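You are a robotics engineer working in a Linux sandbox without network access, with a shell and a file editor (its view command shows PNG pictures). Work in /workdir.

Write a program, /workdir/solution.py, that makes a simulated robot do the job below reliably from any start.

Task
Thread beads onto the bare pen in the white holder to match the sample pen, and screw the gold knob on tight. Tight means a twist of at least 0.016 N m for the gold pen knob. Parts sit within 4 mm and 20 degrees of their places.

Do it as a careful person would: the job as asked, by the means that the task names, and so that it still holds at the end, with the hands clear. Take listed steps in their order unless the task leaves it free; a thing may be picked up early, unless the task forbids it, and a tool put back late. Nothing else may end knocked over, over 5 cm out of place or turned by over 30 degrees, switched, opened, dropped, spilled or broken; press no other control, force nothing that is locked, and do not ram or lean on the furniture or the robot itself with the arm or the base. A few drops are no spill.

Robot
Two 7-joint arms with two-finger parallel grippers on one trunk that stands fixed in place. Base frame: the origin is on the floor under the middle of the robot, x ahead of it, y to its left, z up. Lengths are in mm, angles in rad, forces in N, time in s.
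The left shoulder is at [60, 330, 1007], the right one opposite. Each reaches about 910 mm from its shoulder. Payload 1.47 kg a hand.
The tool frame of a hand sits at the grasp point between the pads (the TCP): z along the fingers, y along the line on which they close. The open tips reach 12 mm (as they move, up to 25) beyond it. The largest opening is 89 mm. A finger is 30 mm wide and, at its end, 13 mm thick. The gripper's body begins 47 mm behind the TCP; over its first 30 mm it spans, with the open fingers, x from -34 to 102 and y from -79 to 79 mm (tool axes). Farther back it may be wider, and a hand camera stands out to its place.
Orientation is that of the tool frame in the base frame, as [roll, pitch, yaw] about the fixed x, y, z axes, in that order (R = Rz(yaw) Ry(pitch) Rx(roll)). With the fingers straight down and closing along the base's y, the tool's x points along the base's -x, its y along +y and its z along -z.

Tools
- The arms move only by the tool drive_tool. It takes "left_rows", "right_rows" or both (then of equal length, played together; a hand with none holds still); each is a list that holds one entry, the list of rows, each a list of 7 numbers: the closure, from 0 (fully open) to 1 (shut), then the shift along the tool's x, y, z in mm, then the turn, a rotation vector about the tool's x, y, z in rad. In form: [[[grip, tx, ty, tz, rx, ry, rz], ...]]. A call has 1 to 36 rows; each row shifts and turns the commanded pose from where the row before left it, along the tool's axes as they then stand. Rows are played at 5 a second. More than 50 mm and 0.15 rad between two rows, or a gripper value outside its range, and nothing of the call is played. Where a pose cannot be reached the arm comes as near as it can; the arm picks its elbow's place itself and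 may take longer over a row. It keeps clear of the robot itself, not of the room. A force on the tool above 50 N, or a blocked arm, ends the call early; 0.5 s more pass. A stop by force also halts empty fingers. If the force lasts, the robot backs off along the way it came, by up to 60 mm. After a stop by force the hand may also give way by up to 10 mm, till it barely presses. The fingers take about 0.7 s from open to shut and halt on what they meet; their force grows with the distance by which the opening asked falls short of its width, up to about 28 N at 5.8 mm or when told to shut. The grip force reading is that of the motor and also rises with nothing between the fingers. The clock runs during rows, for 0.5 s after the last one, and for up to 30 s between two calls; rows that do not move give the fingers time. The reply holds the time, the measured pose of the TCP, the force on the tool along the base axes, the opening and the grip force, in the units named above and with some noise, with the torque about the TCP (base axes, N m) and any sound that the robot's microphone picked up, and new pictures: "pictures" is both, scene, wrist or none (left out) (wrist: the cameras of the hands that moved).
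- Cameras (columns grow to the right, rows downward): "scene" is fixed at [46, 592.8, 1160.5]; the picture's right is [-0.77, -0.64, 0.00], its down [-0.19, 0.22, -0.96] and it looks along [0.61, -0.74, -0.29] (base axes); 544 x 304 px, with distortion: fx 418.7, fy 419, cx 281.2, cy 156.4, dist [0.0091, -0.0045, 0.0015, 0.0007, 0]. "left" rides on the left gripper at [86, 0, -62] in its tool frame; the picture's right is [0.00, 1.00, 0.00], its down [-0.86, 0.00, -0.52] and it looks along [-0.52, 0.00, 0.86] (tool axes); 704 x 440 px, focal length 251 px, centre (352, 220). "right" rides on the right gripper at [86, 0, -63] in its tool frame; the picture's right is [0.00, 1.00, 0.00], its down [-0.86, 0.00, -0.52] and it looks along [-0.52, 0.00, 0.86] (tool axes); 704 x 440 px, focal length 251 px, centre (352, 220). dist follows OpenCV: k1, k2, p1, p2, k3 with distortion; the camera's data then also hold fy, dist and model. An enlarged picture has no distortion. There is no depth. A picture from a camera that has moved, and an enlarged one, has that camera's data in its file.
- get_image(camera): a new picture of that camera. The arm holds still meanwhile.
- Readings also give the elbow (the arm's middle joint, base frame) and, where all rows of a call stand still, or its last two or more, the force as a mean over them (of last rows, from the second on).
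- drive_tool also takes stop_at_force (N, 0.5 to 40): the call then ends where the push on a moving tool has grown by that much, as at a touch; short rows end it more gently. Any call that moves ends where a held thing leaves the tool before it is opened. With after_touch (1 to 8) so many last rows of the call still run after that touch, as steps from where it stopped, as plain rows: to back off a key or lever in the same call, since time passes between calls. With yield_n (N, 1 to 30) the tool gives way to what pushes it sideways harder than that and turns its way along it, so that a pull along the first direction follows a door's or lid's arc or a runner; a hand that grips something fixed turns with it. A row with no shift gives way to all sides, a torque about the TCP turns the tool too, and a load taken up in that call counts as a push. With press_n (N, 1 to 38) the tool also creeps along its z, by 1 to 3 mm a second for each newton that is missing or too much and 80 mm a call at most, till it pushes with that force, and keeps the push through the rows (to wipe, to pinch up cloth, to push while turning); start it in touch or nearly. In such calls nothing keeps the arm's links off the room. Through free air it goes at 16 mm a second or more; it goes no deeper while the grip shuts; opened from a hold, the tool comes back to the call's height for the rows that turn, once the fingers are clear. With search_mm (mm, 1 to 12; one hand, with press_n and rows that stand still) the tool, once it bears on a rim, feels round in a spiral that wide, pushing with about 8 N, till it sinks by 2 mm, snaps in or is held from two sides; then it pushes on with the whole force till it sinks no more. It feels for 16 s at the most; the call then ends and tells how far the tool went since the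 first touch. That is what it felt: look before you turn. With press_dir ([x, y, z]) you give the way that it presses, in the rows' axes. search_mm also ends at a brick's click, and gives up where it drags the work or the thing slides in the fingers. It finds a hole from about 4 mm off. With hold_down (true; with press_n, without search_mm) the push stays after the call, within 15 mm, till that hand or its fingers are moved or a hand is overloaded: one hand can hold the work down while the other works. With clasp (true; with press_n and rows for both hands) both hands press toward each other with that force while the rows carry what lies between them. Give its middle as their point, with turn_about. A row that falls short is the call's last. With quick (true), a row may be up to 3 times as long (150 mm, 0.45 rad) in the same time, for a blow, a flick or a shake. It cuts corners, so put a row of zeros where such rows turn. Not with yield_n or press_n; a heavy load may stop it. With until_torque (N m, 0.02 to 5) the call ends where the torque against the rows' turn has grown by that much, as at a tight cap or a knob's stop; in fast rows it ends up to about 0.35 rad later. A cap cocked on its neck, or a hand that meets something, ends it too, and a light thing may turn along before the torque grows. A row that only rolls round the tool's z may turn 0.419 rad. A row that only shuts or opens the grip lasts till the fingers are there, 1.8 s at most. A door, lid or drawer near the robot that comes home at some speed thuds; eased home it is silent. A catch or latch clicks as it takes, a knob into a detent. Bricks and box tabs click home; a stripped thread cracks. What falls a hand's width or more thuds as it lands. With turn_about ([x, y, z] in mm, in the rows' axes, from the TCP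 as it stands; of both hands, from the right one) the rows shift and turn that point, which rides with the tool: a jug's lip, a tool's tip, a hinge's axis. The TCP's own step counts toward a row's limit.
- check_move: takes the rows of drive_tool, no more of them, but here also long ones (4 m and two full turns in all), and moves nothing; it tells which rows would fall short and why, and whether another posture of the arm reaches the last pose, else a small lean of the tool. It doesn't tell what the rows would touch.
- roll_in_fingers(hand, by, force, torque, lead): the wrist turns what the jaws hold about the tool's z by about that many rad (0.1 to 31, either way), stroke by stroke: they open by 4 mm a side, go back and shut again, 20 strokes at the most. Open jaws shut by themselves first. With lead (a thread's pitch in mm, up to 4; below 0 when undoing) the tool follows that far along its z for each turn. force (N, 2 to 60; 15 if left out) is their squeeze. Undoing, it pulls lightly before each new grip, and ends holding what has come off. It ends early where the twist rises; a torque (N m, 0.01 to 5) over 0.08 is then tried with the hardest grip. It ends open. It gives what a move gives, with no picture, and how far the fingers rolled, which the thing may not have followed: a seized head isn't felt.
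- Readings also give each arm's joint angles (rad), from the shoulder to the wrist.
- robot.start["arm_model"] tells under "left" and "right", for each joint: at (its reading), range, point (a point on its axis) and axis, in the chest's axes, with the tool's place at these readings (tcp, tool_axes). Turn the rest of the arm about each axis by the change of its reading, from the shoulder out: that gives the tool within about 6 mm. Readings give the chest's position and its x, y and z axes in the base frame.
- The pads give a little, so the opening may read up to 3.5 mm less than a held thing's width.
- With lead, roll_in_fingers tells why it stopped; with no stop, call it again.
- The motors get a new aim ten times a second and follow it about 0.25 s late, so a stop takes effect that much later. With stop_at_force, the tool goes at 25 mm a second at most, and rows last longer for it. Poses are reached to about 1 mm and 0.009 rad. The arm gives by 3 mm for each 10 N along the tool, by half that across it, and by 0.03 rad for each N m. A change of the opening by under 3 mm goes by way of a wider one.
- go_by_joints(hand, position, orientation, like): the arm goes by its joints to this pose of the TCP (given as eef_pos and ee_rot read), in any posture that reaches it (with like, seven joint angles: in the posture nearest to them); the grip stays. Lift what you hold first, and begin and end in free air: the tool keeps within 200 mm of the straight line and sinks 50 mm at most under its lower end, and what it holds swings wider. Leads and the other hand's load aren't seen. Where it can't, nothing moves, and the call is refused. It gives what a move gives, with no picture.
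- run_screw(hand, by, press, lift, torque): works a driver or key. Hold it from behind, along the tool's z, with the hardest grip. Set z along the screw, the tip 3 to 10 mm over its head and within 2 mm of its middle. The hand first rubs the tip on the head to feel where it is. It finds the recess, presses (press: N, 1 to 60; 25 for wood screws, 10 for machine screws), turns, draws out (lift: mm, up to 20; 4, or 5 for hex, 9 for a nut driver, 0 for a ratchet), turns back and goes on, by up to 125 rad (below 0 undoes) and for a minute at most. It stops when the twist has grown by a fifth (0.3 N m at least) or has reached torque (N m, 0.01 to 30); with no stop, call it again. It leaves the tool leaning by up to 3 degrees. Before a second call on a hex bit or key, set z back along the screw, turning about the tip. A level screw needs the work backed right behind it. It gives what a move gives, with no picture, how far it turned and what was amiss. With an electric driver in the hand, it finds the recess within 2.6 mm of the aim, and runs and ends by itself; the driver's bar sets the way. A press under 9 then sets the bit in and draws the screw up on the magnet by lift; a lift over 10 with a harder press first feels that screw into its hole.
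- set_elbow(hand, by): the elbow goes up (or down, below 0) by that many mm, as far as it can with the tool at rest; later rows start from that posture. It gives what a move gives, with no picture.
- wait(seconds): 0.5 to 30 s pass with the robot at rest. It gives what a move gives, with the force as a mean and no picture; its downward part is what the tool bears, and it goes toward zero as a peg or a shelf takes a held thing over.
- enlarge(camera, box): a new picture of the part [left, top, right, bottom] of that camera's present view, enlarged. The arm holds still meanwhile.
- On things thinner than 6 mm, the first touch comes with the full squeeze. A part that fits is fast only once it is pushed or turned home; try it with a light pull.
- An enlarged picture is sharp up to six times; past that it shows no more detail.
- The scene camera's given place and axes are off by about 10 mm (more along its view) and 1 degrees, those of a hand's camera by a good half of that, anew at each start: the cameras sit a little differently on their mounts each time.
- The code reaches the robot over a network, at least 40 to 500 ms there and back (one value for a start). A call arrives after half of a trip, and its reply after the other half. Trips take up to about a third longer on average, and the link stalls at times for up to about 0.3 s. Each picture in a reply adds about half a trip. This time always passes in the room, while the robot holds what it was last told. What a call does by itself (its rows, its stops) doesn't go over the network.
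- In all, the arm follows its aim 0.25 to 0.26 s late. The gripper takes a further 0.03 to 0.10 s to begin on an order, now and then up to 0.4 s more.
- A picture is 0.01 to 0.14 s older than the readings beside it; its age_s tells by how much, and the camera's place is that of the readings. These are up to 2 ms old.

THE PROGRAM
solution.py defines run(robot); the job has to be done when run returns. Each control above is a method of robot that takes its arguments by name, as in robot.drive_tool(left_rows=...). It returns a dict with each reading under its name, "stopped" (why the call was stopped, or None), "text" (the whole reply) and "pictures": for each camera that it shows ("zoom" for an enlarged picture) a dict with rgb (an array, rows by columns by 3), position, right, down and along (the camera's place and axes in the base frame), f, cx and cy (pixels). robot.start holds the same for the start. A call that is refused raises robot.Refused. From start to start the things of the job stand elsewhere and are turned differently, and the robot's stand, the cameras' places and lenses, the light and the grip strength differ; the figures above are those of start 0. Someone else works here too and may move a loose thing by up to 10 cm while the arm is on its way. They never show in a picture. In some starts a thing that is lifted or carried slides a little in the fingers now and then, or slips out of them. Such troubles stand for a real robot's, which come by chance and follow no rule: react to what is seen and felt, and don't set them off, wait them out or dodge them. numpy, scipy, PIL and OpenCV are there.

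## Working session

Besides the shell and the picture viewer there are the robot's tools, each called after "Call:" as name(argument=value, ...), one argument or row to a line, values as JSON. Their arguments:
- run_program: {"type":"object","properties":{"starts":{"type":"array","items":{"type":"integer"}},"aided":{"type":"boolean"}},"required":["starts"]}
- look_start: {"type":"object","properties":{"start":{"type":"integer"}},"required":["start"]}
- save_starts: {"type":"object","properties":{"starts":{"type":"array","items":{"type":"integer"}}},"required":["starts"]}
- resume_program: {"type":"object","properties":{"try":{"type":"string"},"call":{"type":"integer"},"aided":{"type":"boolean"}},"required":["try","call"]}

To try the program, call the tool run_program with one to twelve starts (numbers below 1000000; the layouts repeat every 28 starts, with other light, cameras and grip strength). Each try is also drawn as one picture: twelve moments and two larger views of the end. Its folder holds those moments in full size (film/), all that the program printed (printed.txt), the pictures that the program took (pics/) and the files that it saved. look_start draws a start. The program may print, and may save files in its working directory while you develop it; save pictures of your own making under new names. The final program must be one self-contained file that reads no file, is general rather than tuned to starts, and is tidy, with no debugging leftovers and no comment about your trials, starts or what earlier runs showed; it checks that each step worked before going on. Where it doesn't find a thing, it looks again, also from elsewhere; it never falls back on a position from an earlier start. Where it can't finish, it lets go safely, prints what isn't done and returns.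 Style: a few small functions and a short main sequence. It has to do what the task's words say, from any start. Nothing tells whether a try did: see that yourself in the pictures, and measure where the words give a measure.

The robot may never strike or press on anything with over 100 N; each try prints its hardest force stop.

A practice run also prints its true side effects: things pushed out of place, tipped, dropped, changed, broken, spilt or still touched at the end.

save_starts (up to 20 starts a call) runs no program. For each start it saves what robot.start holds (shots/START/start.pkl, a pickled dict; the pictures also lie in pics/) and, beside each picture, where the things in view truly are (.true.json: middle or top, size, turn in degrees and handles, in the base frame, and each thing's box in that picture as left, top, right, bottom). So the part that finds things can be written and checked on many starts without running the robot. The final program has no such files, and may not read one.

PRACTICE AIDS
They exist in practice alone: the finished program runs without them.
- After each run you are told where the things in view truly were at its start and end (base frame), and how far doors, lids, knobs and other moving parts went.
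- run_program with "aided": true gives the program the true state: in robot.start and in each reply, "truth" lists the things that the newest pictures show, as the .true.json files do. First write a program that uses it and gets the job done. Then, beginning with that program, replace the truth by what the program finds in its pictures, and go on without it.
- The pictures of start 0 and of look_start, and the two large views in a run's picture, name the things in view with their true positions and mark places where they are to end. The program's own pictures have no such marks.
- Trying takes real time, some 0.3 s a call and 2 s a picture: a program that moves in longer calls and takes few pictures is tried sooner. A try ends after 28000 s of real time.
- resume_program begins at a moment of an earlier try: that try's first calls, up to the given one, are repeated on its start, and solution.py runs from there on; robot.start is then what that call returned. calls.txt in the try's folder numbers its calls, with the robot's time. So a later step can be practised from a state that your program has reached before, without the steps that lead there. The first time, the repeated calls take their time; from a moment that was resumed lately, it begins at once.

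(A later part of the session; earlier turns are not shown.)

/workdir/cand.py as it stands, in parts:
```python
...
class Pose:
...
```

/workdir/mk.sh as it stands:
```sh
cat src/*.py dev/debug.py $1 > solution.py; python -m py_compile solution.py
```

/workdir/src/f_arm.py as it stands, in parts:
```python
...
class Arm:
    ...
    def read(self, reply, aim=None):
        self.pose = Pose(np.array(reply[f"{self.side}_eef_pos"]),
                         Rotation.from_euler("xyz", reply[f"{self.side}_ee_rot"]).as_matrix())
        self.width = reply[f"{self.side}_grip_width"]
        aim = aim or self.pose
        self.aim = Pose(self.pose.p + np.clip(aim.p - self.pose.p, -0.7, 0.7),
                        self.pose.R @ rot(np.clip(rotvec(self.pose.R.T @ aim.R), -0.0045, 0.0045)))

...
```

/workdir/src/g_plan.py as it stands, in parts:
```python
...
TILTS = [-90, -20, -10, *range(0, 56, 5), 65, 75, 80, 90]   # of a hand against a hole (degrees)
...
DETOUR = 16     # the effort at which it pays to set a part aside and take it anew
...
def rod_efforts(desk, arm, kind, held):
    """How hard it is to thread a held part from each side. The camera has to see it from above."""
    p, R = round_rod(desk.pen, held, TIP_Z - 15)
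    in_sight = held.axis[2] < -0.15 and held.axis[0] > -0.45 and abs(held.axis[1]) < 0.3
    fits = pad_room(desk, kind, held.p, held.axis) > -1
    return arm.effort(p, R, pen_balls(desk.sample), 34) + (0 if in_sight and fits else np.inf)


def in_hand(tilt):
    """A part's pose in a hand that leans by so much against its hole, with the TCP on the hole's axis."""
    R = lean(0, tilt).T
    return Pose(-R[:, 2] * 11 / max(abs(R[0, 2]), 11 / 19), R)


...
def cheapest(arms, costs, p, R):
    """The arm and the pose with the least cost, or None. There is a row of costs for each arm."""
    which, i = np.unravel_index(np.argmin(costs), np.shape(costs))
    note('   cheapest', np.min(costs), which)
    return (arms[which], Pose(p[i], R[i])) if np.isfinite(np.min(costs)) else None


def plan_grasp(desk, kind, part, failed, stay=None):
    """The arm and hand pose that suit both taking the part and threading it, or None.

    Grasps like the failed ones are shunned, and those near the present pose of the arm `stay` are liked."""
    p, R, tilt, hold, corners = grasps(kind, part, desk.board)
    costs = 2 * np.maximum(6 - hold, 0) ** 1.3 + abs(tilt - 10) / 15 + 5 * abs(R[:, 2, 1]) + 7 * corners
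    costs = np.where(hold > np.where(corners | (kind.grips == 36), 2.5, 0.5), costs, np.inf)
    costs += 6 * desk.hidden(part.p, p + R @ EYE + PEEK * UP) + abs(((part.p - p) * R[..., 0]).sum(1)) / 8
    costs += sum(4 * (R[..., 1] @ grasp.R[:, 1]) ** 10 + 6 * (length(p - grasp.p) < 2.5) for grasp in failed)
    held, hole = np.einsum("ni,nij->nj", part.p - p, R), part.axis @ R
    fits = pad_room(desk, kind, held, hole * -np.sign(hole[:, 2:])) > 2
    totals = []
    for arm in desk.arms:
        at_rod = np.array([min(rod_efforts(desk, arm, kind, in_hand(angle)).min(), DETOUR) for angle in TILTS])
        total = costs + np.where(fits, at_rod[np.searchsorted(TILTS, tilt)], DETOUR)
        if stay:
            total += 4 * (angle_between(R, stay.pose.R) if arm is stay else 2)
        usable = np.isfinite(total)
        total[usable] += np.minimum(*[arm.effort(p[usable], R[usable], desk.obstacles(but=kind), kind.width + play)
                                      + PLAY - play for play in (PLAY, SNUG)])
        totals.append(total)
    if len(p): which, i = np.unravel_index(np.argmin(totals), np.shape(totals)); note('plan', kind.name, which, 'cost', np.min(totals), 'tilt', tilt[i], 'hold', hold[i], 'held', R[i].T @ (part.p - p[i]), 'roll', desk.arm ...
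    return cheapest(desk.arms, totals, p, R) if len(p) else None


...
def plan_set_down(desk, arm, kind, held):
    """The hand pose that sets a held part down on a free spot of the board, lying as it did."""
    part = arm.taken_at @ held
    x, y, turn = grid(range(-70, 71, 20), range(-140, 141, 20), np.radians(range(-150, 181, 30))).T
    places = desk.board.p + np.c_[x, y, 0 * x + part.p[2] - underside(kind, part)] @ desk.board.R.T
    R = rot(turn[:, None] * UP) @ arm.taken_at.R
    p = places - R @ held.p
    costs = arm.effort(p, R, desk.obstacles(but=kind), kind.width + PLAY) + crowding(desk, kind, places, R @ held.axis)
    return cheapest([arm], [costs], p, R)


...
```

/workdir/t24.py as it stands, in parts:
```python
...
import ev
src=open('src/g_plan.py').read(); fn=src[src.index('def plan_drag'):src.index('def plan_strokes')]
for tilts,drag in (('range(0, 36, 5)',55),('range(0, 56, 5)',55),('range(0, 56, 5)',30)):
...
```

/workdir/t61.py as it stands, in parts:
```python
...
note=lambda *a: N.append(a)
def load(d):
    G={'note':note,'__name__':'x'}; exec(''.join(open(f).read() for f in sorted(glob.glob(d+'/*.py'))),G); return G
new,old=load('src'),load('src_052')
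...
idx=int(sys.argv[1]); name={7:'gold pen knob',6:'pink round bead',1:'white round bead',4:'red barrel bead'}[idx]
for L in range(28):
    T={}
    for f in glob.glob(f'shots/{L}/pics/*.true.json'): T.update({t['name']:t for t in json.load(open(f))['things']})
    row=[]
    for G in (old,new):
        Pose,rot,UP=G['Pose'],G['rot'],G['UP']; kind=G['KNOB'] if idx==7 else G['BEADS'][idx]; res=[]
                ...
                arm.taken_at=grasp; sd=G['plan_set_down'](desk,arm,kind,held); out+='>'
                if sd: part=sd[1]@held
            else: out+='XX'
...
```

```bash
cd /workdir; python3 - <<'EOF'
s=open('t61.py').read()
s=s.replace("for f in glob.glob(f'shots/{L}/pics/*.true.json'): T.update({t['name']:t for t in json.load(open(f))['things']})",
"""for f in glob.glob('shots/*/pics/*.true.json'):
        if int(f.split('/')[1])%28==L: T.update({t['name']:t for t in json.load(open(f))['things']})
    if 'cream bead board' not in T: continue""")
open('t61.py','w').write(s)
EOF
(OMP_NUM_THREADS=1 python3 t61.py 6 > o0.txt 2>&1 &) ; OMP_NUM_THREADS=1 python3 t61.py 7; for i in $(seq 1 60); do pgrep -f "t61.py 6" >/dev/null || break; sleep 5; done; cat o0.txt
```

```text
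 0 75/1    >50/0   65/1    >65/1   | >80/2   >>>>XX  80/1    >>>>XX 
 1 >75/1   50/0    50/0    >50/0   | >>80/2  >80/2   >80/2   >80/2  
 2 >75/2   75/2    50/0    50/1    | >80/2   80/2    >80/2   >80/2  
 3 75/2    >75/1   50/0    75/2    | >80/2   >80/2   >80/2   80/2   
 4 75/1    >50/0   65/1    >75/1   | >80/1   >>>>XX  80/1    >80/1  
 5 75/2    75/2    75/2    65/0    | 80/4    80/4    80/3    80/4   
 6 75/1    75/1    75/1    75/1    | 80/1    80/1    80/1    80/1   
 7 >75/1   65/1    50/0    50/0    | >80/2   80/2    80/2    80/2   
 8 >75/1   50/0    75/1    >75/1   | >80/1   80/1    80/1    >80/1  
10 >75/1   55/0    65/0    50/0    | >80/1   80/1    80/1    >80/1  
11 >75/1   75/2    75/1    >75/1   | >80/2   80/2    80/2    >80/2  
12 >75/1   >50/0   >50/0   >75/1   | >80/2   >>>>XX  >>>>XX  >80/2  
13 >75/2   65/1    >50/0   >50/0   | 80/2    80/2    >>>>XX  >>>>XX 
14 >75/1   >75/1   65/1    50/0    | >80/2   >80/2   80/2    80/2   
15 75/2    65/1    65/1    65/1    | 80/2    80/2    80/2    80/2   
16 75/1    75/1    75/1    75/1    | >80/2   80/2    80/2    80/2   
17 75/2    >50/0   >65/1   >75/1   | >80/4   >>>>XX  >80/4   >80/1  
18 >75/1   75/1    50/0    75/1    | >80/1   80/1    >80/2   80/1   
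19 >75/2   50/0    50/0    50/0    | >80/5   >80/5   >80/5   >80/5  
20 >55/1   50/0    50/0    50/0    | >>80/3  >80/1   >80/3   80/1   
22 75/1    75/1    >50/0   75/1    | 80/3    80/3    >>>>XX  80/3   
23 >75/1   65/1    75/1    >75/1   | >80/1   80/1    >80/1   >80/1  
24 75/1    75/1    >65/1   75/1    | 80/1    80/1    >80/2   80/1   
25 75/2    75/2    75/1    75/2    | 80/2    80/2    80/1    80/2   
26 >75/1   55/1    >75/1   >75/1   | >80/2   >80/2   >80/2   >80/2  
27 75/2    75/2    75/1    75/2    | 80/2    80/2    80/3    80/2   
 0 75/1    75/1    75/1    75/1    | 80/1    80/1    80/1    80/1   
 1 75/1    75/1    75/1    75/1    | 80/2    80/2    80/2    80/2   
 2 75/1    75/1    75/1    75/1    | 80/2    80/2    80/2    80/2   
 3 75/1    75/1    75/1    75/1    | 80/2    80/2    80/2    80/2   
 4 65/1    50/0    65/1    50/0    | >80/1   75/1    >80/1   75/1   
 5 75/2    75/2    75/2    75/2    | 80/3    80/3    80/3    80/3   
 6 >75/1   75/1    >75/1   75/1    | >80/1   80/1    >80/1   80/1   
 7 75/1    75/1    75/1    75/1    | 80/2    80/2    80/2    80/2   
 8 75/1    75/1    75/1    75/1    | 80/1    80/1    80/1    80/1   
10 75/1    75/1    75/1    75/1    | 80/1    80/1    80/1    80/1   
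11 >75/1   75/1    >75/1   75/1    | >80/2   >80/2   >80/2   >80/2  
12 55/0    65/1    55/0    65/1    | >80/2   80/2    >80/2   80/2   
13 75/1    75/1    75/1    75/1    | 80/2    80/2    80/2    80/2   
14 >75/1   75/1    >75/1   75/1    | >80/2   80/2    >80/2   80/2   
15 65/1    65/1    65/1    65/1    | 80/2    80/2    80/2    80/2   
16 75/1    75/1    75/1    75/1    | 80/2    80/2    80/2    80/2   
17 55/0    65/1    55/0    65/1    | >80/4   80/4    >80/4   80/4   
18 75/1    75/1    75/1    75/1    | 80/2    80/2    80/2    80/2   
19 >50/0   55/0    >50/0   55/0    | >>80/5  >>80/5  >>80/5  >>80/5 
20 55/0    55/0    55/0    55/0    | >80/3   >75/1   >80/3   >75/1  
22 75/3    65/1    75/3    65/1    | 80/3    80/3    80/3    80/3   
23 75/1    75/1    75/1    75/1    | 80/1    80/1    80/1    80/1   
24 65/1    65/1    65/1    65/1    | 80/2    80/1    80/2    80/1   
25 75/1    75/1    75/1    75/1    | 80/2    80/2    80/2    80/2   
26 75/1    75/1    75/1    75/1    | 80/2    80/2    80/2    80/2   
27 75/1    75/1    75/1    75/1    | 80/3    80/3    80/3    80/3   
```

```bash
cd /workdir; sed -e 's/for L in range(28)/for L in (0,12,13,17,19)/; s/for G in (old,new)/for G in (new,)/' -e "s/if sd: part=sd\[1\]@held/if sd: part=sd[1]@held\n                D=G['DETOUR']; a=N[-1]; G['DETOUR']=100; G['plan_grasp'](desk,kind,part,[]); G['DETOUR']=D; print('   ',yaw,k,round(a[4],1),part.p.round(),part.axis.round(2),'pen',desk.pen.p.round(),desk.sample.p.round(),N[-1][2],round(N[-1][4],1),N[-1][6],N[-1][8].round(1))/" t61.py > t62.py; sed -i "s/exec(''.join(open(f).read() for f in sorted(glob.glob(d+'\/\*.py'))),G); return G/exec(''.join(open(f).read() for f in sorted(glob.glob(d+'\/*.py'))),G); G['note']=note; return G/" t62.py; python3 t62.py 7
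```

```text
Traceback (most recent call last):
  File "/workdir/t62.py", line 33, in <module>
    D=G['DETOUR']; a=N[-1]; G['DETOUR']=100; G['plan_grasp'](desk,kind,part,[]); G['DETOUR']=D; print('   ',yaw,k,round(a[4],1),part.p.round(),part.axis.round(2),'pen',desk.pen.p.round(),desk.sample.p.round(),N[-1][2],round(N[-1][4],1),N[-1][6],N[-1][8].round(1))
                                                                                                                        ~^^^
IndexError: tuple index out of range
```

```bash
cd /workdir; sed -i "s/a=N\[-1\];/a=[x for x in N if x[0]=='plan'][-1];/" t62.py; python3 t62.py 7
```

```text
Traceback (most recent call last):
  File "/workdir/t62.py", line 33, in <module>
    D=G['DETOUR']; a=[x for x in N if x[0]=='plan'][-1]; G['DETOUR']=100; G['plan_grasp'](desk,kind,part,[]); G['DETOUR']=D; print('   ',yaw,k,round(a[4],1),part.p.round(),part.axis.round(2),'pen',desk.pen.p.round(),desk.sample.p.round(),N[-1][2],round(N[-1][4],1),N[-1][6],N[-1][8].round(1))
                                                                                                                                                                                                                                                             ~~~~~^^^
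IndexError: tuple index out of range
```

```bash
cd /workdir; sed -i "s/G\['DETOUR'\]=D; print/G['DETOUR']=D; b=[x for x in N if x[0]=='plan'][-1]; print/; s/N\[-1\]\[2\],round(N\[-1\]\[4\],1),N\[-1\]\[6\],N\[-1\]\[8\].round(1)/b[2],round(b[4],1),b[6],b[8].round(1)/" t62.py; python3 t62.py 7
```

```text
    10 0 21.7 [ 599. -162.  766.] [-0.94  0.34  0.  ] pen [665. -40. 758.] [ 720. -148.  758.] 1 16.0 80.0 3.9
    100 0 22.4 [ 599. -162.  766.] [-0.98 -0.17  0.  ] pen [665. -40. 758.] [ 720. -148.  758.] 1 106.1 90.0 7.0
    100 1 22.1 [ 599. -162.  766.] [-0.98 -0.17  0.  ] pen [665. -40. 758.] [ 720. -148.  758.] 1 106.1 90.0 7.0
    100 2 22.1 [ 599. -162.  766.] [-0.98 -0.17  0.  ] pen [665. -40. 758.] [ 720. -148.  758.] 1 106.1 90.0 7.0
    100 3 22.1 [ 599. -162.  766.] [-0.98 -0.17  0.  ] pen [665. -40. 758.] [ 720. -148.  758.] 1 106.1 90.0 7.0
    280 0 22.4 [ 599. -162.  766.] [-0.77 -0.64  0.  ] pen [665. -40. 758.] [ 720. -148.  758.] 1 105.4 90.0 7.0
    280 1 21.4 [ 599. -162.  766.] [-0.77 -0.64  0.  ] pen [665. -40. 758.] [ 720. -148.  758.] 1 105.4 90.0 7.0
    280 2 21.4 [ 599. -162.  766.] [-0.77 -0.64  0.  ] pen [665. -40. 758.] [ 720. -148.  758.] 1 105.4 90.0 7.0
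    280 3 21.4 [ 599. -162.  766.] [-0.77 -0.64  0.  ] pen [665. -40. 758.] [ 720. -148.  758.] 1 105.4 90.0 7.0
 0 >80/2   >>>>XX  80/1    >>>>XX 
    10 0 25.1 [ 590. -205.  766.] [-0.77 -0.64  0.  ] pen [615. -85. 758.] [ 712. -195.  758.] 1 16.7 80.0 3.9
    100 0 31.4 [ 590. -205.  766.] [-0.98 -0.17  0.  ] pen [615. -85. 758.] [ 712. -195.  758.] 1 105.4 90.0 7.0
    100 1 21.4 [ 590. -205.  766.] [-0.98 -0.17  0.  ] pen [615. -85. 758.] [ 712. -195.  758.] 1 105.4 90.0 7.0
    100 2 21.4 [ 590. -205.  766.] [-0.98 -0.17  0.  ] pen [615. -85. 758.] [ 712. -195.  758.] 1 105.4 90.0 7.0
    100 3 21.4 [ 590. -205.  766.] [-0.98 -0.17  0.  ] pen [615. -85. 758.] [ 712. -195.  758.] 1 105.4 90.0 7.0
    190 0 25.1 [ 590. -205.  766.] [-0.98 -0.17  0.  ] pen [615. -85. 758.] [ 712. -195.  758.] 1 105.4 90.0 7.0
    190 1 21.4 [ 590. -205.  766.] [-0.98 -0.17  0.  ] pen [615. -85. 758.] [ 712. -195.  758.] 1 105.4 90.0 7.0
    190 2 21.4 [ 590. -205.  766.] [-0.98 -0.17  0.  ] pen [615. -85. 758.] [ 712. -195.  758.] 1 105.4 90.0 7.0
    190 3 21.4 [ 590. -205.  766.] [-0.98 -0.17  0.  ] pen [615. -85. 758.] [ 712. -195.  758.] 1 105.4 90.0 7.0
    280 0 31.4 [610.  55. 766.] [-0.34 -0.94  0.  ] pen [615. -85. 758.] [ 712. -195.  758.] 0 13.6 80.0 3.9
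12 >80/2   >>>>XX  >>>>XX  >80/2  
    190 0 22.3 [ 484. -262.  766.] [-0.98 -0.17  0.  ] pen [ 576. -164.  758.] [ 607. -259.  758.] 1 105.4 90.0 7.0
    190 1 21.4 [ 484. -262.  766.] [-0.98 -0.17  0.  ] pen [ 576. -164.  758.] [ 607. -259.  758.] 1 105.4 90.0 7.0
    190 2 21.4 [ 484. -262.  766.] [-0.98 -0.17  0.  ] pen [ 576. -164.  758.] [ 607. -259.  758.] 1 105.4 90.0 7.0
    190 3 21.4 [ 484. -262.  766.] [-0.98 -0.17  0.  ] pen [ 576. -164.  758.] [ 607. -259.  758.] 1 105.4 90.0 7.0
    280 0 22.3 [ 484. -262.  766.] [-0.98 -0.17  0.  ] pen [ 576. -164.  758.] [ 607. -259.  758.] 1 105.4 90.0 7.0
    280 1 21.4 [ 484. -262.  766.] [-0.98 -0.17  0.  ] pen [ 576. -164.  758.] [ 607. -259.  758.] 1 105.4 90.0 7.0
    280 2 21.4 [ 484. -262.  766.] [-0.98 -0.17  0.  ] pen [ 576. -164.  758.] [ 607. -259.  758.] 1 105.4 90.0 7.0
    280 3 21.4 [ 484. -262.  766.] [-0.98 -0.17  0.  ] pen [ 576. -164.  758.] [ 607. -259.  758.] 1 105.4 90.0 7.0
13 80/2    80/2    >>>>XX  >>>>XX 
    10 0 28.4 [640.  75. 766.] [-0.34 -0.94  0.  ] pen [751. -88. 758.] [ 760. -195.  758.] 0 17.8 80.0 3.9
    100 0 33.5 [ 640. -205.  766.] [-0.98 -0.17  0.  ] pen [751. -88. 758.] [ 760. -195.  758.] 1 105.8 90.0 7.0
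    100 1 21.8 [ 640. -205.  766.] [-0.98 -0.17  0.  ] pen [751. -88. 758.] [ 760. -195.  758.] 1 105.8 90.0 7.0
    100 2 21.8 [ 640. -205.  766.] [-0.98 -0.17  0.  ] pen [751. -88. 758.] [ 760. -195.  758.] 1 105.8 90.0 7.0
    100 3 21.8 [ 640. -205.  766.] [-0.98 -0.17  0.  ] pen [751. -88. 758.] [ 760. -195.  758.] 1 105.8 90.0 7.0
    190 0 28.4 [640.  75. 766.] [-0.98 -0.17  0.  ] pen [751. -88. 758.] [ 760. -195.  758.] 0 19.0 80.0 3.9
    280 0 33.5 [ 640. -205.  766.] [-0.77 -0.64  0.  ] pen [751. -88. 758.] [ 760. -195.  758.] 1 16.3 80.0 3.9
17 >80/4   >>>>XX  >80/4   >80/1  
    10 0 28.0 [660. 155. 766.] [0.34 0.94 0.  ] pen [792.  24. 758.] [762. -95. 758.] 0 17.3 80.0 3.9
    100 0 28.3 [660. 155. 766.] [-0.64  0.77  0.  ] pen [792.  24. 758.] [762. -95. 758.] 0 19.2 80.0 3.9
    190 0 28.0 [660. 155. 766.] [-0.64  0.77  0.  ] pen [792.  24. 758.] [762. -95. 758.] 0 19.2 80.0 3.9
    280 0 28.3 [660. 155. 766.] [-0.98 -0.17  0.  ] pen [792.  24. 758.] [762. -95. 758.] 0 19.7 80.0 3.9
19 >80/5   >80/5   >80/5   >80/5  
```

```bash
cd /workdir; python3 - <<'EOF'
def sub(f,old,new):
    s=open(f).read(); assert s.count(old)==1,(f,old,s.count(old)); open(f,'w').write(s.replace(old,new))
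f='src/g_plan.py'
sub(f,'''    which, i = np.unravel_index(np.argmin(costs), np.shape(costs))
    return (arms[which], Pose(p[i], R[i])) if np.isfinite(np.min(costs)) else None
''','''    if not np.isfinite(costs).any():
        return None
    which, i = np.unravel_index(np.argmin(costs), np.shape(costs))
    return arms[which], Pose(p[i], R[i])
''')
sub(f,'''def plan_grasp(desk, kind, part, failed, stay=None):
    """The arm and hand pose that suit both taking the part and threading it, or None.

''','''def grasp_costs(desk, kind, part, failed=(), stay=None, detour=DETOUR):
    """Hand poses on a part and, for each arm, how ill they suit both taking and threading it. Gives costs, p, R.

''')
sub(f,'''        at_rod = np.array([min(rod_efforts(desk, arm, kind, in_hand(angle)).min(), DETOUR) for angle in TILTS])
        total = costs + np.where(fits, at_rod[np.searchsorted(TILTS, tilt)], DETOUR)
''','''        at_rod = np.array([min(rod_efforts(desk, arm, kind, in_hand(angle)).min(), detour) for angle in TILTS])
        total = costs + np.where(fits, at_rod[np.searchsorted(TILTS, tilt)], detour)
''')
sub(f,"    if len(p): which, i = np.unravel_index","    if len(p) and detour == DETOUR: which, i = np.unravel_index")
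sub(f,'''    return cheapest(desk.arms, totals, p, R) if len(p) else None
''','''    return totals, p, R


def plan_grasp(desk, kind, part, failed, stay=None):
    return cheapest(desk.arms, *grasp_costs(desk, kind, part, failed, stay))
''')
sub(f,'''    """The hand pose that sets a held part down on a free spot of the board, lying as it did."""''',
'''    """The hand pose that sets a held part down on the board, lying as it did, where it can well be taken anew."""''')
sub(f,'''    return cheapest([arm], [costs], p, R)
''','''    some = np.argsort(costs)[:80:4]
    anew = [np.min(grasp_costs(desk, kind, Pose(p[i], R[i]) @ held, detour=99)[0], initial=199) for i in some]
    return cheapest([arm], [costs[some] + anew], p[some], R[some])
''')
EOF
sed -i 's/for G in (old,new)/for G in (new,)/' t61.py
(OMP_NUM_THREADS=1 timeout 560 python3 t61.py 6 > o0.txt 2>&1 &) ; OMP_NUM_THREADS=1 timeout 560 python3 t61.py 7;  cat o0.txt
```

```text
 0 >80/2   >>>>XX  80/1    >>>>XX 
 1 >>80/2  >80/2   >80/2   >80/2  
 2 >80/2   80/2    >80/2   >80/2  
 3 >80/2   >80/2   >80/2   80/2   
 4 >80/1   >>>>XX  80/1    >80/1  
 5 80/4    80/4    80/3    80/4   
 6 80/1    80/1    80/1    80/1   
 7 >80/2   80/2    80/2    80/2   
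 8 >80/1   80/1    80/1    >80/1  
10 >80/1   80/1    80/1    >80/1  
11 >80/2   80/2    80/2    >80/2  
12 >80/2   >>>>XX  >>>>XX  >80/2  
13 80/2    80/2    >>>>XX  >>>>XX 
14 >80/2   >80/2   80/2    80/2   
15 80/2    80/2    80/2    80/2   
16 >80/2   80/2    80/2    80/2   
17 >80/4   >>>>XX  >80/4   >80/1  
18 >80/1   80/1    >80/2   80/1   
19 >80/5   >80/5   >80/5   >80/5  
20 >>80/3  >80/1   >80/3   80/1   
22 80/3    80/3    >>>>XX  80/3   
23 >80/1   80/1    >80/1   >80/1  
24 80/1    80/1    >80/2   80/1   
25 80/2    80/2    80/1    80/2   
26 >80/2   >80/2   >80/2   >80/2  
27 80/2    80/2    80/3    80/2   
 0 80/1    80/1    80/1    80/1   
 1 80/2    80/2    80/2    80/2   
 2 80/2    80/2    80/2    80/2   
 3 80/2    80/2    80/2    80/2   
 4 >80/1   75/1    >80/1   75/1   
 5 80/3    80/3    80/3    80/3   
 6 >80/1   80/1    >80/1   80/1   
 7 80/2    80/2    80/2    80/2   
 8 80/1    80/1    80/1    80/1   
10 80/1    80/1    80/1    80/1   
11 >80/2   >80/2   >80/2   >80/2  
12 >80/2   80/2    >80/2   80/2   
13 80/2    80/2    80/2    80/2   
14 >80/2   80/2    >80/2   80/2   
15 80/2    80/2    80/2    80/2   
16 80/2    80/2    80/2    80/2   
17 >80/4   80/4    >80/4   80/4   
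18 80/2    80/2    80/2    80/2   
19 >>80/5  >>80/5  >>80/5  >>80/5 
20 >80/3   >75/1   >80/3   >75/1  
22 80/3    80/3    80/3    80/3   
23 80/1    80/1    80/1    80/1   
24 80/2    80/1    80/2    80/1   
25 80/2    80/2    80/2    80/2   
26 80/2    80/2    80/2    80/2   
27 80/3    80/3    80/3    80/3   
Traceback (most recent call last):
  File "<stdin>", line 4, in <module>
  File "<stdin>", line 2, in sub
AssertionError: ('src/g_plan.py', '    which, i = np.unravel_index(np.argmin(costs), np.shape(costs))\n    return (arms[which], Pose(p[i], R[i])) if np.isfinite(np.min(costs)) else None\n', 0)
```

```bash
cd /workdir; sed -n '/^def cheapest/,/^def plan_grasp/p;/^def plan_set_down/,/^def plan_drag/p' src/g_plan.py
```

```text
def cheapest(arms, costs, p, R):
    """The arm and the pose with the least cost, or None. There is a row of costs for each arm."""
    which, i = np.unravel_index(np.argmin(costs), np.shape(costs))
    note('   cheapest', np.min(costs), which)
    return (arms[which], Pose(p[i], R[i])) if np.isfinite(np.min(costs)) else None


def plan_grasp(desk, kind, part, failed, stay=None):
def plan_set_down(desk, arm, kind, held):
    """The hand pose that sets a held part down on a free spot of the board, lying as it did."""
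    part = arm.taken_at @ held
    x, y, turn = grid(range(-70, 71, 20), range(-140, 141, 20), np.radians(range(-150, 181, 30))).T
    places = desk.board.p + np.c_[x, y, 0 * x + part.p[2] - underside(kind, part)] @ desk.board.R.T
    R = rot(turn[:, None] * UP) @ arm.taken_at.R
    p = places - R @ held.p
    costs = arm.effort(p, R, desk.obstacles(but=kind), kind.width + PLAY) + crowding(desk, kind, places, R @ held.axis)
    return cheapest([arm], [costs], p, R)


def plan_drag(desk, kind, part):
```

```bash
cd /workdir; python3 - <<'EOF' || exit 1
def sub(f,old,new):
    s=open(f).read(); assert s.count(old)==1,(f,old,s.count(old)); open(f,'w').write(s.replace(old,new))
f='src/g_plan.py'
sub(f,'''    which, i = np.unravel_index(np.argmin(costs), np.shape(costs))
    note('   cheapest', np.min(costs), which)
    return (arms[which], Pose(p[i], R[i])) if np.isfinite(np.min(costs)) else None
''','''    if not np.isfinite(costs).any():
        return None
    which, i = np.unravel_index(np.argmin(costs), np.shape(costs))
    note('   cheapest', np.min(costs), which)
    return arms[which], Pose(p[i], R[i])
''')
sub(f,'''def plan_grasp(desk, kind, part, failed, stay=None):
    """The arm and hand pose that suit both taking the part and threading it, or None.

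''','''def grasp_costs(desk, kind, part, failed=(), stay=None, detour=DETOUR):
    """Hand poses on a part and, for each arm, how ill they suit both taking and threading it. Gives costs, p, R.

''')
sub(f,'''        at_rod = np.array([min(rod_efforts(desk, arm, kind, in_hand(angle)).min(), DETOUR) for angle in TILTS])
        total = costs + np.where(fits, at_rod[np.searchsorted(TILTS, tilt)], DETOUR)
''','''        at_rod = np.array([min(rod_efforts(desk, arm, kind, in_hand(angle)).min(), detour) for angle in TILTS])
        total = costs + np.where(fits, at_rod[np.searchsorted(TILTS, tilt)], detour)
''')
sub(f,"    if len(p): which, i = np.unravel_index","    if len(p) and detour == DETOUR: which, i = np.unravel_index")
sub(f,'''    return cheapest(desk.arms, totals, p, R) if len(p) else None
''','''    return totals, p, R


def plan_grasp(desk, kind, part, failed, stay=None):
    return cheapest(desk.arms, *grasp_costs(desk, kind, part, failed, stay))
''')
sub(f,'''    """The hand pose that sets a held part down on a free spot of the board, lying as it did."""''',
'''    """The hand pose that sets a held part down on the board, lying as it did, where it can well be taken anew."""''')
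sub(f,'''    return cheapest([arm], [costs], p, R)
''','''    some = np.argsort(costs)[:80:4]
    anew = [np.min(grasp_costs(desk, kind, Pose(p[i], R[i]) @ held, detour=99)[0], initial=199) for i in some]
    return cheapest([arm], [costs[some] + anew], p[some], R[some])
''')
EOF
sed -i 's/for L in range(28)/for L in eval(sys.argv[2])/' t61.py
(OMP_NUM_THREADS=1 timeout 300 python3 t61.py 7 '(13,17,20,22)' > o0.txt 2>&1 &) ; time OMP_NUM_THREADS=1 timeout 300 python3 t61.py 7 '(0,1,4,12)';  cat o0.txt
```

```text
 0 >80/2   >80/2   80/1    >80/2  
 1 >80/2   >80/2   >80/2   >80/2  
 4 >80/1   >80/1   80/1    >80/1  
12 >80/2   >80/2   >80/2   >80/2  
13 80/2    80/2    >80/2   >80/2  
17 >80/4   >80/1   >80/4   >80/1  
20 >80/1   >80/1   >80/3   80/1   
22 80/3    80/3    >80/3   80/3   
real	1m26.812s
user	1m21.136s
sys	0m5.145s
```

```bash
cd /workdir; sh mk.sh; awk 'length>120' src/*.py | grep -v "note("; cat t49.py | head -40
```

```text
import glob,re,sys
for r in sorted(glob.glob(f'runs/{sys.argv[1]}_*')):
    T=open(r+'/debug.txt').read().split('\n')
    st=[re.findall(r'turned (\S+) along (\S+) to_go (\S+) askew (\S+) free (\S+)',l)[0] for l in T if ' stroke ' in l]
    ev=lambda w:sum(w in l for l in T)
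    miss=sum(1 for l in T if ' depth ' in l and 'knob' not in l and float(l.split()[3])<7)
    print(r[5:].replace('start',''),'surv',ev('SURVEY'),'thud',ev('thud'),'left',ev('the held'),'miss',miss,'OFF',ev('OFF'),'REF',ev('REFUSED'),'grips',ev('at_rest')//2,'caught',ev('caught'),'|',' '.join(f"{a}/{b}@{c}{'S' if e=='False' else ''}" for a,b,c,d,e in st[-3:]),'askew',st[-1][3] if st else '')
```

Call:
run_program(
  starts=[304,332,360,308,336,364,302,318,307,299,297,300],
)

```text
start 304: the program ran to its end; ended at 929 s after 497 calls; force stops 0; side effects: none; picture: runs/054_start304/film.png
truly, at the start (base frame, mm): bare pen stand middle [701.0, -89.0, 844.0], turned 168.0 degrees; blue hexagon bead middle [534.0, -131.0, 763.0], turned 75.0 degrees; white round bead middle [493.0, -123.0, 756.0], turned -176.0 degrees; purple flower bead middle [610.0, 237.0, 754.0], turned -115.0 degrees; green cube bead middle [607.0, 168.0, 756.0], turned 176.0 degrees; red barrel bead middle [685.0, 65.0, 764.0], turned -2.0 degrees; yellow star bead middle [655.0, -276.0, 754.0], turned 173.0 degrees; pink round bead middle [483.0, 101.0, 757.0], turned 102.0 degrees; gold pen knob middle [557.0, -279.0, 758.0], turned 30.0 degrees; finished sample pen middle [662.0, -195.0, 849.0], turned -90.0 degrees; black round bead middle [551.0, 38.0, 765.0], turned -67.0 degrees; cream bead board middle [610.0, -65.0, 754.0], turned -90.0 degrees; orange cube bead middle [612.0, -12.0, 764.0], turned 25.0 degrees
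truly, at the end (base frame, mm): bare pen stand middle [697.0, -89.0, 844.0], turned 164.0 degrees; blue hexagon bead middle [696.0, -89.0, 847.0], turned 44.0 degrees; white round bead middle [696.0, -89.0, 859.0], turned -147.0 degrees; purple flower bead middle [696.0, -89.0, 869.0], turned -137.0 degrees; green cube bead middle [696.0, -89.0, 880.0], turned 124.0 degrees; red barrel bead middle [697.0, -88.0, 893.0], turned -20.0 degrees; yellow star bead middle [697.0, -88.0, 904.0], turned 158.0 degrees; pink round bead middle [697.0, -89.0, 915.0], turned 95.0 degrees; gold pen knob middle [697.0, -89.0, 932.0], turned 172.0 degrees
truly, parts that move: top left drawer slides from 0 (shut) to 360 (open) mm: 0 at the start, 0 to 0 on the way, 0 at the end; middle left drawer slides from 0 (shut) to 360 (open) mm: 0 at the start, 0 to 0 on the way, 0 at the end

start 332: the program ran to its end; ended at 828 s after 451 calls; force stops 0; side effects: none; picture: runs/054_start332/film.png
truly, at the start (base frame, mm): bare pen stand middle [701.0, -89.0, 844.0], turned 168.0 degrees; blue hexagon bead middle [534.0, -131.0, 763.0], turned 75.0 degrees; white round bead middle [493.0, -123.0, 756.0], turned -176.0 degrees; purple flower bead middle [610.0, 237.0, 754.0], turned -115.0 degrees; green cube bead middle [607.0, 168.0, 756.0], turned 176.0 degrees; red barrel bead middle [685.0, 65.0, 764.0], turned -2.0 degrees; yellow star bead middle [655.0, -276.0, 754.0], turned 173.0 degrees; pink round bead middle [483.0, 101.0, 757.0], turned 102.0 degrees; gold pen knob middle [557.0, -279.0, 758.0], turned 30.0 degrees; black round bead middle [551.0, 38.0, 765.0], turned -67.0 degrees; orange cube bead middle [612.0, -12.0, 764.0], turned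 25.0 degrees; cream bead board middle [610.0, -65.0, 754.0], turned -90.0 degrees; finished sample pen middle [662.0, -195.0, 849.0], turned -90.0 degrees
truly, at the end (base frame, mm): bare pen stand middle [689.0, -88.0, 844.0], turned 161.0 degrees; blue hexagon bead middle [689.0, -88.0, 847.0], turned 31.0 degrees; white round bead middle [689.0, -88.0, 859.0], turned -176.0 degrees; purple flower bead middle [690.0, -89.0, 869.0], turned -134.0 degrees; green cube bead middle [689.0, -89.0, 880.0], turned 103.0 degrees; red barrel bead middle [689.0, -89.0, 893.0], turned -21.0 degrees; yellow star bead middle [690.0, -87.0, 904.0], turned 157.0 degrees; pink round bead middle [689.0, -88.0, 915.0], turned 110.0 degrees; gold pen knob middle [689.0, -88.0, 932.0], turned 142.0 degrees
truly, parts that move: top left drawer slides from 0 (shut) to 360 (open) mm: 0 at the start, 0 to 0 on the way, 0 at the end; middle left drawer slides from 0 (shut) to 360 (open) mm: 0 at the start, 0 to 0 on the way, 0 at the end

start 360: the program ran to its end; ended at 672 s after 453 calls; force stops 0; side effects: none; picture: runs/054_start360/film.png
truly, at the start (base frame, mm): bare pen stand middle [701.0, -89.0, 844.0], turned 168.0 degrees; blue hexagon bead middle [534.0, -131.0, 763.0], turned 75.0 degrees; white round bead middle [493.0, -123.0, 756.0], turned -176.0 degrees; purple flower bead middle [610.0, 237.0, 754.0], turned -115.0 degrees; green cube bead middle [607.0, 168.0, 756.0], turned 176.0 degrees; red barrel bead middle [685.0, 65.0, 764.0], turned -2.0 degrees; yellow star bead middle [655.0, -276.0, 754.0], turned 173.0 degrees; pink round bead middle [483.0, 101.0, 757.0], turned 102.0 degrees; gold pen knob middle [557.0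, -279.0, 758.0], turned 30.0 degrees; black round bead middle [551.0, 38.0, 765.0], turned -67.0 degrees; orange cube bead middle [612.0, -12.0, 764.0], turned 25.0 degrees; cream bead board middle [610.0, -65.0, 754.0], turned -90.0 degrees; finished sample pen middle [662.0, -195.0, 849.0], turned -90.0 degrees
truly, at the end (base frame, mm): bare pen stand middle [702.0, -92.0, 844.0], turned 166.0 degrees; blue hexagon bead middle [701.0, -92.0, 847.0], turned 46.0 degrees; white round bead middle [701.0, -92.0, 859.0], turned -158.0 degrees; purple flower bead middle [701.0, -92.0, 869.0], turned -126.0 degrees; green cube bead middle [701.0, -92.0, 880.0], turned 117.0 degrees; red barrel bead middle [701.0, -92.0, 893.0], turned -18.0 degrees; yellow star bead middle [702.0, -91.0, 904.0], turned 153.0 degrees; pink round bead middle [701.0, -91.0, 915.0], turned 52.0 degrees; gold pen knob middle [702.0, -92.0, 932.0], turned 147.0 degrees
truly, parts that move: top left drawer slides from 0 (shut) to 360 (open) mm: 0 at the start, 0 to 0 on the way, 0 at the end; middle left drawer slides from 0 (shut) to 360 (open) mm: 0 at the start, 0 to 0 on the way, 0 at the end

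start 308: the program ran to its end; ended at 675 s after 415 calls; force stops 0; side effects: none; picture: runs/054_start308/film.png
truly, at the start (base frame, mm): bare pen stand middle [665.0, -40.0, 844.0], turned -88.0 degrees; blue hexagon bead middle [613.0, 132.0, 763.0], turned -123.0 degrees; white round bead middle [587.0, 37.0, 764.0], turned -81.0 degrees; purple flower bead middle [683.0, 251.0, 754.0], turned 32.0 degrees; green cube bead middle [694.0, 208.0, 756.0], turned -122.0 degrees; red barrel bead middle [746.0, -13.0, 764.0], turned -62.0 degrees; yellow star bead middle [571.0, -199.0, 761.0], turned 104.0 degrees; pink round bead middle [623.0, 209.0, 757.0], turned 136.0 degrees; gold pen knob middle [552.0, -136.0, 758.0], turned -92.0 degrees; black round bead middle [602.0, 81.0, 765.0], turned -65.0 degrees; orange cube bead middle [664.0, 33.0, 764.0], turned 27.0 degrees; finished sample pen middle [720.0, -148.0, 849.0], turned -88.0 degrees; cream bead board middle [664.0, -20.0, 754.0], turned -88.0 degrees
truly, at the end (base frame, mm): bare pen stand middle [662.0, -43.0, 844.0], turned -91.0 degrees; blue hexagon bead middle [661.0, -43.0, 847.0], turned -122.0 degrees; white round bead middle [661.0, -44.0, 859.0], turned -76.0 degrees; purple flower bead middle [661.0, -44.0, 869.0], turned -8.0 degrees; green cube bead middle [662.0, -43.0, 880.0], turned -119.0 degrees; red barrel bead middle [661.0, -43.0, 893.0], turned -16.0 degrees; yellow star bead middle [660.0, -43.0, 904.0], turned -121.0 degrees; pink round bead middle [661.0, -43.0, 915.0], turned 115.0 degrees; gold pen knob middle [662.0, -43.0, 932.0], turned 108.0 degrees
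truly, parts that move: top left drawer slides from 0 (shut) to 360 (open) mm: 0 at the start, 0 to 0 on the way, 0 at the end

start 336: the program ran to its end; ended at 1114 s after 594 calls; force stops 0; side effects: none; picture: runs/054_start336/film.png
truly, at the start (base frame, mm): bare pen stand middle [665.0, -40.0, 844.0], turned -88.0 degrees; blue hexagon bead middle [613.0, 132.0, 763.0], turned -123.0 degrees; white round bead middle [587.0, 37.0, 764.0], turned -81.0 degrees; purple flower bead middle [683.0, 251.0, 754.0], turned 32.0 degrees; green cube bead middle [694.0, 208.0, 756.0], turned -122.0 degrees; red barrel bead middle [746.0, -13.0, 764.0], turned -62.0 degrees; yellow star bead middle [571.0, -199.0, 761.0], turned 104.0 degrees; pink round bead middle [623.0, 209.0, 757.0], turned 136.0 degrees; gold pen knob middle [552.0, -136.0, 758.0], turned -92.0 degrees; black round bead middle [602.0, 81.0, 765.0], turned -65.0 degrees; orange cube bead middle [664.0, 33.0, 764.0], turned 27.0 degrees; cream bead board middle [664.0, -20.0, 754.0], turned -88.0 degrees; finished sample pen middle [720.0, -148.0, 849.0], turned -88.0 degrees
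truly, at the end (base frame, mm): bare pen stand middle [665.0, -37.0, 844.0], turned -91.0 degrees; blue hexagon bead middle [665.0, -36.0, 847.0], turned -98.0 degrees; white round bead middle [665.0, -37.0, 859.0], turned -172.0 degrees; purple flower bead middle [665.0, -36.0, 869.0], turned 3.0 degrees; green cube bead middle [665.0, -36.0, 880.0], turned -110.0 degrees; red barrel bead middle [665.0, -36.0, 893.0], turned 3.0 degrees; yellow star bead middle [665.0, -35.0, 904.0], turned 164.0 degrees; pink round bead middle [665.0, -36.0, 915.0], turned -27.0 degrees; gold pen knob middle [665.0, -37.0, 932.0], turned 87.0 degrees
truly, parts that move: top left drawer slides from 0 (shut) to 360 (open) mm: 0 at the start, 0 to 0 on the way, 0 at the end; middle left drawer slides from 0 (shut) to 360 (open) mm: 0 at the start, 0 to 0 on the way, 0 at the end

start 364: the program ran to its end; ended at 729 s after 499 calls; force stops 0; side effects: none; picture: runs/054_start364/film.png
truly, at the start (base frame, mm): bare pen stand middle [665.0, -40.0, 844.0], turned -88.0 degrees; blue hexagon bead middle [613.0, 132.0, 763.0], turned -123.0 degrees; white round bead middle [587.0, 37.0, 764.0], turned -81.0 degrees; purple flower bead middle [683.0, 251.0, 754.0], turned 32.0 degrees; green cube bead middle [694.0, 208.0, 756.0], turned -122.0 degrees; red barrel bead middle [746.0, -13.0, 764.0], turned -62.0 degrees; yellow star bead middle [571.0, -198.0, 761.0], turned 104.0 degrees; pink round bead middle [623.0, 209.0, 757.0], turned 136.0 degrees; gold pen knob middle [552.0, -136.0, 758.0], turned -92.0 degrees; black round bead middle [602.0, 81.0, 765.0], turned -65.0 degrees; orange cube bead middle [664.0, 33.0, 764.0], turned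 27.0 degrees; cream bead board middle [664.0, -20.0, 754.0], turned -88.0 degrees
truly, at the end (base frame, mm): bare pen stand middle [667.0, -34.0, 844.0], turned -91.0 degrees; blue hexagon bead middle [668.0, -34.0, 847.0], turned -145.0 degrees; white round bead middle [668.0, -34.0, 859.0], turned -138.0 degrees; purple flower bead middle [668.0, -34.0, 869.0], turned -5.0 degrees; green cube bead middle [668.0, -34.0, 880.0], turned -106.0 degrees; red barrel bead middle [668.0, -34.0, 893.0], turned 8.0 degrees; yellow star bead middle [667.0, -34.0, 904.0], turned -131.0 degrees; pink round bead middle [667.0, -34.0, 915.0], turned 88.0 degrees; gold pen knob middle [667.0, -34.0, 932.0], turned 107.0 degrees
truly, parts that move: top left drawer slides from 0 (shut) to 360 (open) mm: 0 at the start, 0 to 0 on the way, 0 at the end

start 302: the program ran to its end; ended at 997 s after 549 calls; force stops 0; side effects: none; picture: runs/054_start302/film.png
truly, at the start (base frame, mm): bare pen stand middle [771.0, -37.0, 844.0], turned -131.0 degrees; blue hexagon bead middle [622.0, 123.0, 763.0], turned 38.0 degrees; white round bead middle [619.0, -82.0, 764.0], turned 72.0 degrees; purple flower bead middle [592.0, 133.0, 754.0], turned 32.0 degrees; green cube bead middle [653.0, 194.0, 756.0], turned -52.0 degrees; red barrel bead middle [690.0, -60.0, 764.0], turned 120.0 degrees; yellow star bead middle [584.0, 20.0, 754.0], turned 72.0 degrees; pink round bead middle [635.0, 230.0, 757.0], turned 16.0 degrees; gold pen knob middle [661.0, -244.0, 759.0], turned -124.0 degrees; black round bead middle [651.0, 88.0, 765.0], turned -67.0 degrees; finished sample pen middle [762.0, -145.0, 849.0], turned -90.0 degrees; orange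 cube bead middle [712.0, 38.0, 764.0], turned 25.0 degrees; cream bead board middle [710.0, -15.0, 754.0], turned -90.0 degrees
truly, at the end (base frame, mm): bare pen stand middle [772.0, -37.0, 844.0], turned -136.0 degrees; blue hexagon bead middle [772.0, -38.0, 847.0], turned 48.0 degrees; white round bead middle [773.0, -37.0, 859.0], turned 59.0 degrees; purple flower bead middle [772.0, -37.0, 869.0], turned 45.0 degrees; green cube bead middle [772.0, -37.0, 880.0], turned -74.0 degrees; red barrel bead middle [772.0, -37.0, 893.0], turned 102.0 degrees; yellow star bead middle [773.0, -37.0, 904.0], turned 95.0 degrees; pink round bead middle [772.0, -37.0, 915.0], turned -10.0 degrees; gold pen knob middle [772.0, -37.0, 932.0], turned -79.0 degrees
truly, parts that move: top left drawer slides from 0 (shut) to 360 (open) mm: 0 at the start, 0 to 0 on the way, 0 at the end

start 318: the program ran to its end; ended at 897 s after 511 calls; force stops 0; side effects: none; picture: runs/054_start318/film.png
truly, at the start (base frame, mm): bare pen stand middle [731.0, 20.0, 841.0], turned -89.0 degrees; blue hexagon bead middle [697.0, 182.0, 763.0], turned 67.0 degrees; white round bead middle [511.0, -122.0, 764.0], turned 66.0 degrees; purple flower bead middle [567.0, 314.0, 754.0], turned 41.0 degrees; green cube bead middle [662.0, 259.0, 756.0], turned -40.0 degrees; red barrel bead middle [557.0, 1.0, 764.0], turned -22.0 degrees; yellow star bead middle [491.0, 26.0, 754.0], turned 175.0 degrees; pink round bead middle [613.0, 256.0, 757.0], turned 107.0 degrees; gold pen knob middle [596.0, -98.0, 766.0], turned -32.0 degrees; finished sample pen middle [662.0, -95.0, 849.0], turned -90.0 degrees; cream bead board middle [610.0, 35.0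, 754.0], turned -90.0 degrees; orange cube bead middle [612.0, 88.0, 764.0], turned 25.0 degrees; black round bead middle [551.0, 138.0, 765.0], turned -67.0 degrees
truly, at the end (base frame, mm): bare pen stand middle [734.0, 19.0, 841.0], turned -87.0 degrees; blue hexagon bead middle [735.0, 20.0, 844.0], turned 7.0 degrees; white round bead middle [737.0, 19.0, 855.0], turned 95.0 degrees; purple flower bead middle [739.0, 19.0, 865.0], turned -10.0 degrees; green cube bead middle [741.0, 19.0, 876.0], turned -107.0 degrees; red barrel bead middle [743.0, 19.0, 889.0], turned 66.0 degrees; yellow star bead middle [745.0, 20.0, 900.0], turned -162.0 degrees; pink round bead middle [747.0, 19.0, 911.0], turned 102.0 degrees; gold pen knob middle [750.0, 19.0, 928.0], turned -53.0 degrees
truly, parts that move: top left drawer slides from 0 (shut) to 360 (open) mm: 0 at the start, 0 to 0 on the way, 0 at the end; middle left drawer slides from 0 (shut) to 360 (open) mm: 0 at the start, 0 to 0 on the way, 0 at the end

start 307: the program ran to its end; ended at 894 s after 513 calls; force stops 0; side effects: none; picture: runs/054_start307/film.png
truly, at the start (base frame, mm): bare pen stand middle [489.0, -276.0, 842.0], turned 103.0 degrees; blue hexagon bead middle [502.0, -32.0, 763.0], turned 23.0 degrees; white round bead middle [640.0, -141.0, 764.0], turned -128.0 degrees; purple flower bead middle [598.0, 200.0, 754.0], turned 137.0 degrees; green cube bead middle [599.0, 139.0, 756.0], turned 37.0 degrees; red barrel bead middle [486.0, -100.0, 764.0], turned 2.0 degrees; yellow star bead middle [632.0, -28.0, 762.0], turned -89.0 degrees; pink round bead middle [560.0, 133.0, 757.0], turned -178.0 degrees; gold pen knob middle [556.0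, -64.0, 766.0], turned 158.0 degrees; finished sample pen middle [606.0, -206.0, 849.0], turned -87.0 degrees; black round bead middle [485.0, 21.0, 765.0], turned -64.0 degrees; cream bead board middle [548.0, -79.0, 754.0], turned -87.0 degrees; orange cube bead middle [548.0, -26.0, 764.0], turned 28.0 degrees
truly, at the end (base frame, mm): bare pen stand middle [489.0, -284.0, 840.0], turned 93.0 degrees; blue hexagon bead middle [490.0, -285.0, 844.0], turned -38.0 degrees; white round bead middle [490.0, -287.0, 855.0], turned -160.0 degrees; purple flower bead middle [490.0, -289.0, 865.0], turned 81.0 degrees; green cube bead middle [490.0, -291.0, 876.0], turned -16.0 degrees; red barrel bead middle [490.0, -293.0, 889.0], turned -39.0 degrees; yellow star bead middle [489.0, -294.0, 900.0], turned -122.0 degrees; pink round bead middle [490.0, -297.0, 911.0], turned 119.0 degrees; gold pen knob middle [490.0, -299.0, 928.0], turned -169.0 degrees
truly, parts that move: top left drawer slides from 0 (shut) to 360 (open) mm: 0 at the start, 0 to 0 on the way, 0 at the end

start 299: the program ran to its end; ended at 1098 s after 705 calls; force stops 0; side effects: none; picture: runs/054_start299/film.png
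truly, at the start (base frame, mm): bare pen stand middle [792.0, 24.0, 844.0], turned -80.0 degrees; blue hexagon bead middle [692.0, 174.0, 763.0], turned -77.0 degrees; white round bead middle [619.0, 68.0, 764.0], turned 111.0 degrees; purple flower bead middle [732.0, 247.0, 754.0], turned 114.0 degrees; green cube bead middle [620.0, 188.0, 764.0], turned -126.0 degrees; red barrel bead middle [688.0, -61.0, 764.0], turned 120.0 degrees; yellow star bead middle [640.0, -74.0, 762.0], turned -50.0 degrees; pink round bead middle [778.0, 334.0, 757.0], turned -84.0 degrees; gold pen knob middle [692.0, -107.0, 766.0], turned -72.0 degrees; black round bead middle [651.0, 138.0, 765.0], turned -67.0 degrees; orange cube bead middle [712.0, 88.0, 764.0], turned 25.0 degrees; finished sample pen middle [762.0, -95.0, 849.0], turned -90.0 degrees
truly, at the end (base frame, mm): bare pen stand middle [781.0, 22.0, 844.0], turned -73.0 degrees; blue hexagon bead middle [781.0, 23.0, 847.0], turned 52.0 degrees; white round bead middle [781.0, 22.0, 859.0], turned 149.0 degrees; purple flower bead middle [781.0, 23.0, 869.0], turned 140.0 degrees; green cube bead middle [781.0, 23.0, 880.0], turned -47.0 degrees; red barrel bead middle [781.0, 23.0, 893.0], turned 101.0 degrees; yellow star bead middle [780.0, 22.0, 904.0], turned -51.0 degrees; pink round bead middle [781.0, 23.0, 915.0], turned -78.0 degrees; gold pen knob middle [781.0, 22.0, 932.0], turned -60.0 degrees
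truly, parts that move: top left drawer slides from 0 (shut) to 360 (open) mm: 0 at the start, 0 to 0 on the way, 0 at the end

start 297: the program ran to its end; ended at 947 s after 551 calls; force stops 0; side effects: none; picture: runs/054_start297/film.png
truly, at the start (base frame, mm): bare pen stand middle [751.0, -88.0, 844.0], turned -55.0 degrees; blue hexagon bead middle [631.0, -66.0, 763.0], turned -3.0 degrees; white round bead middle [625.0, -211.0, 764.0], turned 97.0 degrees; purple flower bead middle [628.0, 151.0, 754.0], turned -53.0 degrees; green cube bead middle [591.0, 92.0, 756.0], turned -98.0 degrees; red barrel bead middle [670.0, -9.0, 764.0], turned -19.0 degrees; yellow star bead middle [597.0, -67.0, 754.0], turned -55.0 degrees; pink round bead middle [694.0, 200.0, 757.0], turned 99.0 degrees; gold pen knob middle [602.0, 5.0, 759.0], turned -28.0 degrees; black round bead middle [651.0, 38.0, 765.0], turned -67.0 degrees
truly, at the end (base frame, mm): bare pen stand middle [755.0, -86.0, 844.0], turned -58.0 degrees; blue hexagon bead middle [756.0, -86.0, 847.0], turned -17.0 degrees; white round bead middle [756.0, -86.0, 859.0], turned 138.0 degrees; purple flower bead middle [756.0, -86.0, 869.0], turned -80.0 degrees; green cube bead middle [756.0, -86.0, 880.0], turned -72.0 degrees; red barrel bead middle [755.0, -86.0, 893.0], turned -65.0 degrees; yellow star bead middle [755.0, -86.0, 904.0], turned -68.0 degrees; pink round bead middle [755.0, -86.0, 915.0], turned 101.0 degrees; gold pen knob middle [755.0, -86.0, 932.0], turned -17.0 degrees
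truly, parts that move: top left drawer slides from 0 (shut) to 360 (open) mm: 0 at the start, 0 to 0 on the way, 0 at the end; middle left drawer slides from 0 (shut) to 360 (open) mm: 0 at the start, 0 to 0 on the way, 0 at the end

start 300: the program ran to its end; ended at 893 s after 524 calls; force stops 0; side effects: none; picture: runs/054_start300/film.png
truly, at the start (base frame, mm): bare pen stand middle [726.0, -91.0, 844.0], turned -87.0 degrees; blue hexagon bead middle [720.0, -194.0, 763.0], turned -129.0 degrees; white round bead middle [616.0, -76.0, 756.0], turned -134.0 degrees; purple flower bead middle [719.0, 180.0, 754.0], turned 104.0 degrees; green cube bead middle [673.0, 154.0, 756.0], turned -11.0 degrees; red barrel bead middle [791.0, -62.0, 764.0], turned -95.0 degrees; yellow star bead middle [634.0, -173.0, 762.0], turned 24.0 degrees; pink round bead middle [760.0, 179.0, 757.0], turned 167.0 degrees; gold pen knob middle [660.0, -110.0, 766.0], turned -84.0 degrees; black round bead middle [661.0, 29.0, 765.0], turned -64.0 degrees; orange cube bead middle [725.0, -18.0, 764.0], turned 28.0 degrees; cream bead board middle [725.0, -71.0, 754.0], turned -87.0 degrees
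truly, at the end (base frame, mm): bare pen stand middle [734.0, -90.0, 844.0], turned -93.0 degrees; blue hexagon bead middle [734.0, -90.0, 847.0], turned -137.0 degrees; white round bead middle [734.0, -90.0, 859.0], turned 79.0 degrees; purple flower bead middle [734.0, -90.0, 869.0], turned 46.0 degrees; green cube bead middle [734.0, -90.0, 880.0], turned -48.0 degrees; red barrel bead middle [734.0, -90.0, 893.0], turned -79.0 degrees; yellow star bead middle [735.0, -90.0, 904.0], turned 75.0 degrees; pink round bead middle [734.0, -90.0, 915.0], turned 154.0 degrees; gold pen knob middle [734.0, -90.0, 932.0], turned -53.0 degrees
truly, parts that move: top left drawer slides from 0 (shut) to 360 (open) mm: 0 at the start, 0 to 0 on the way, 0 at the end
```

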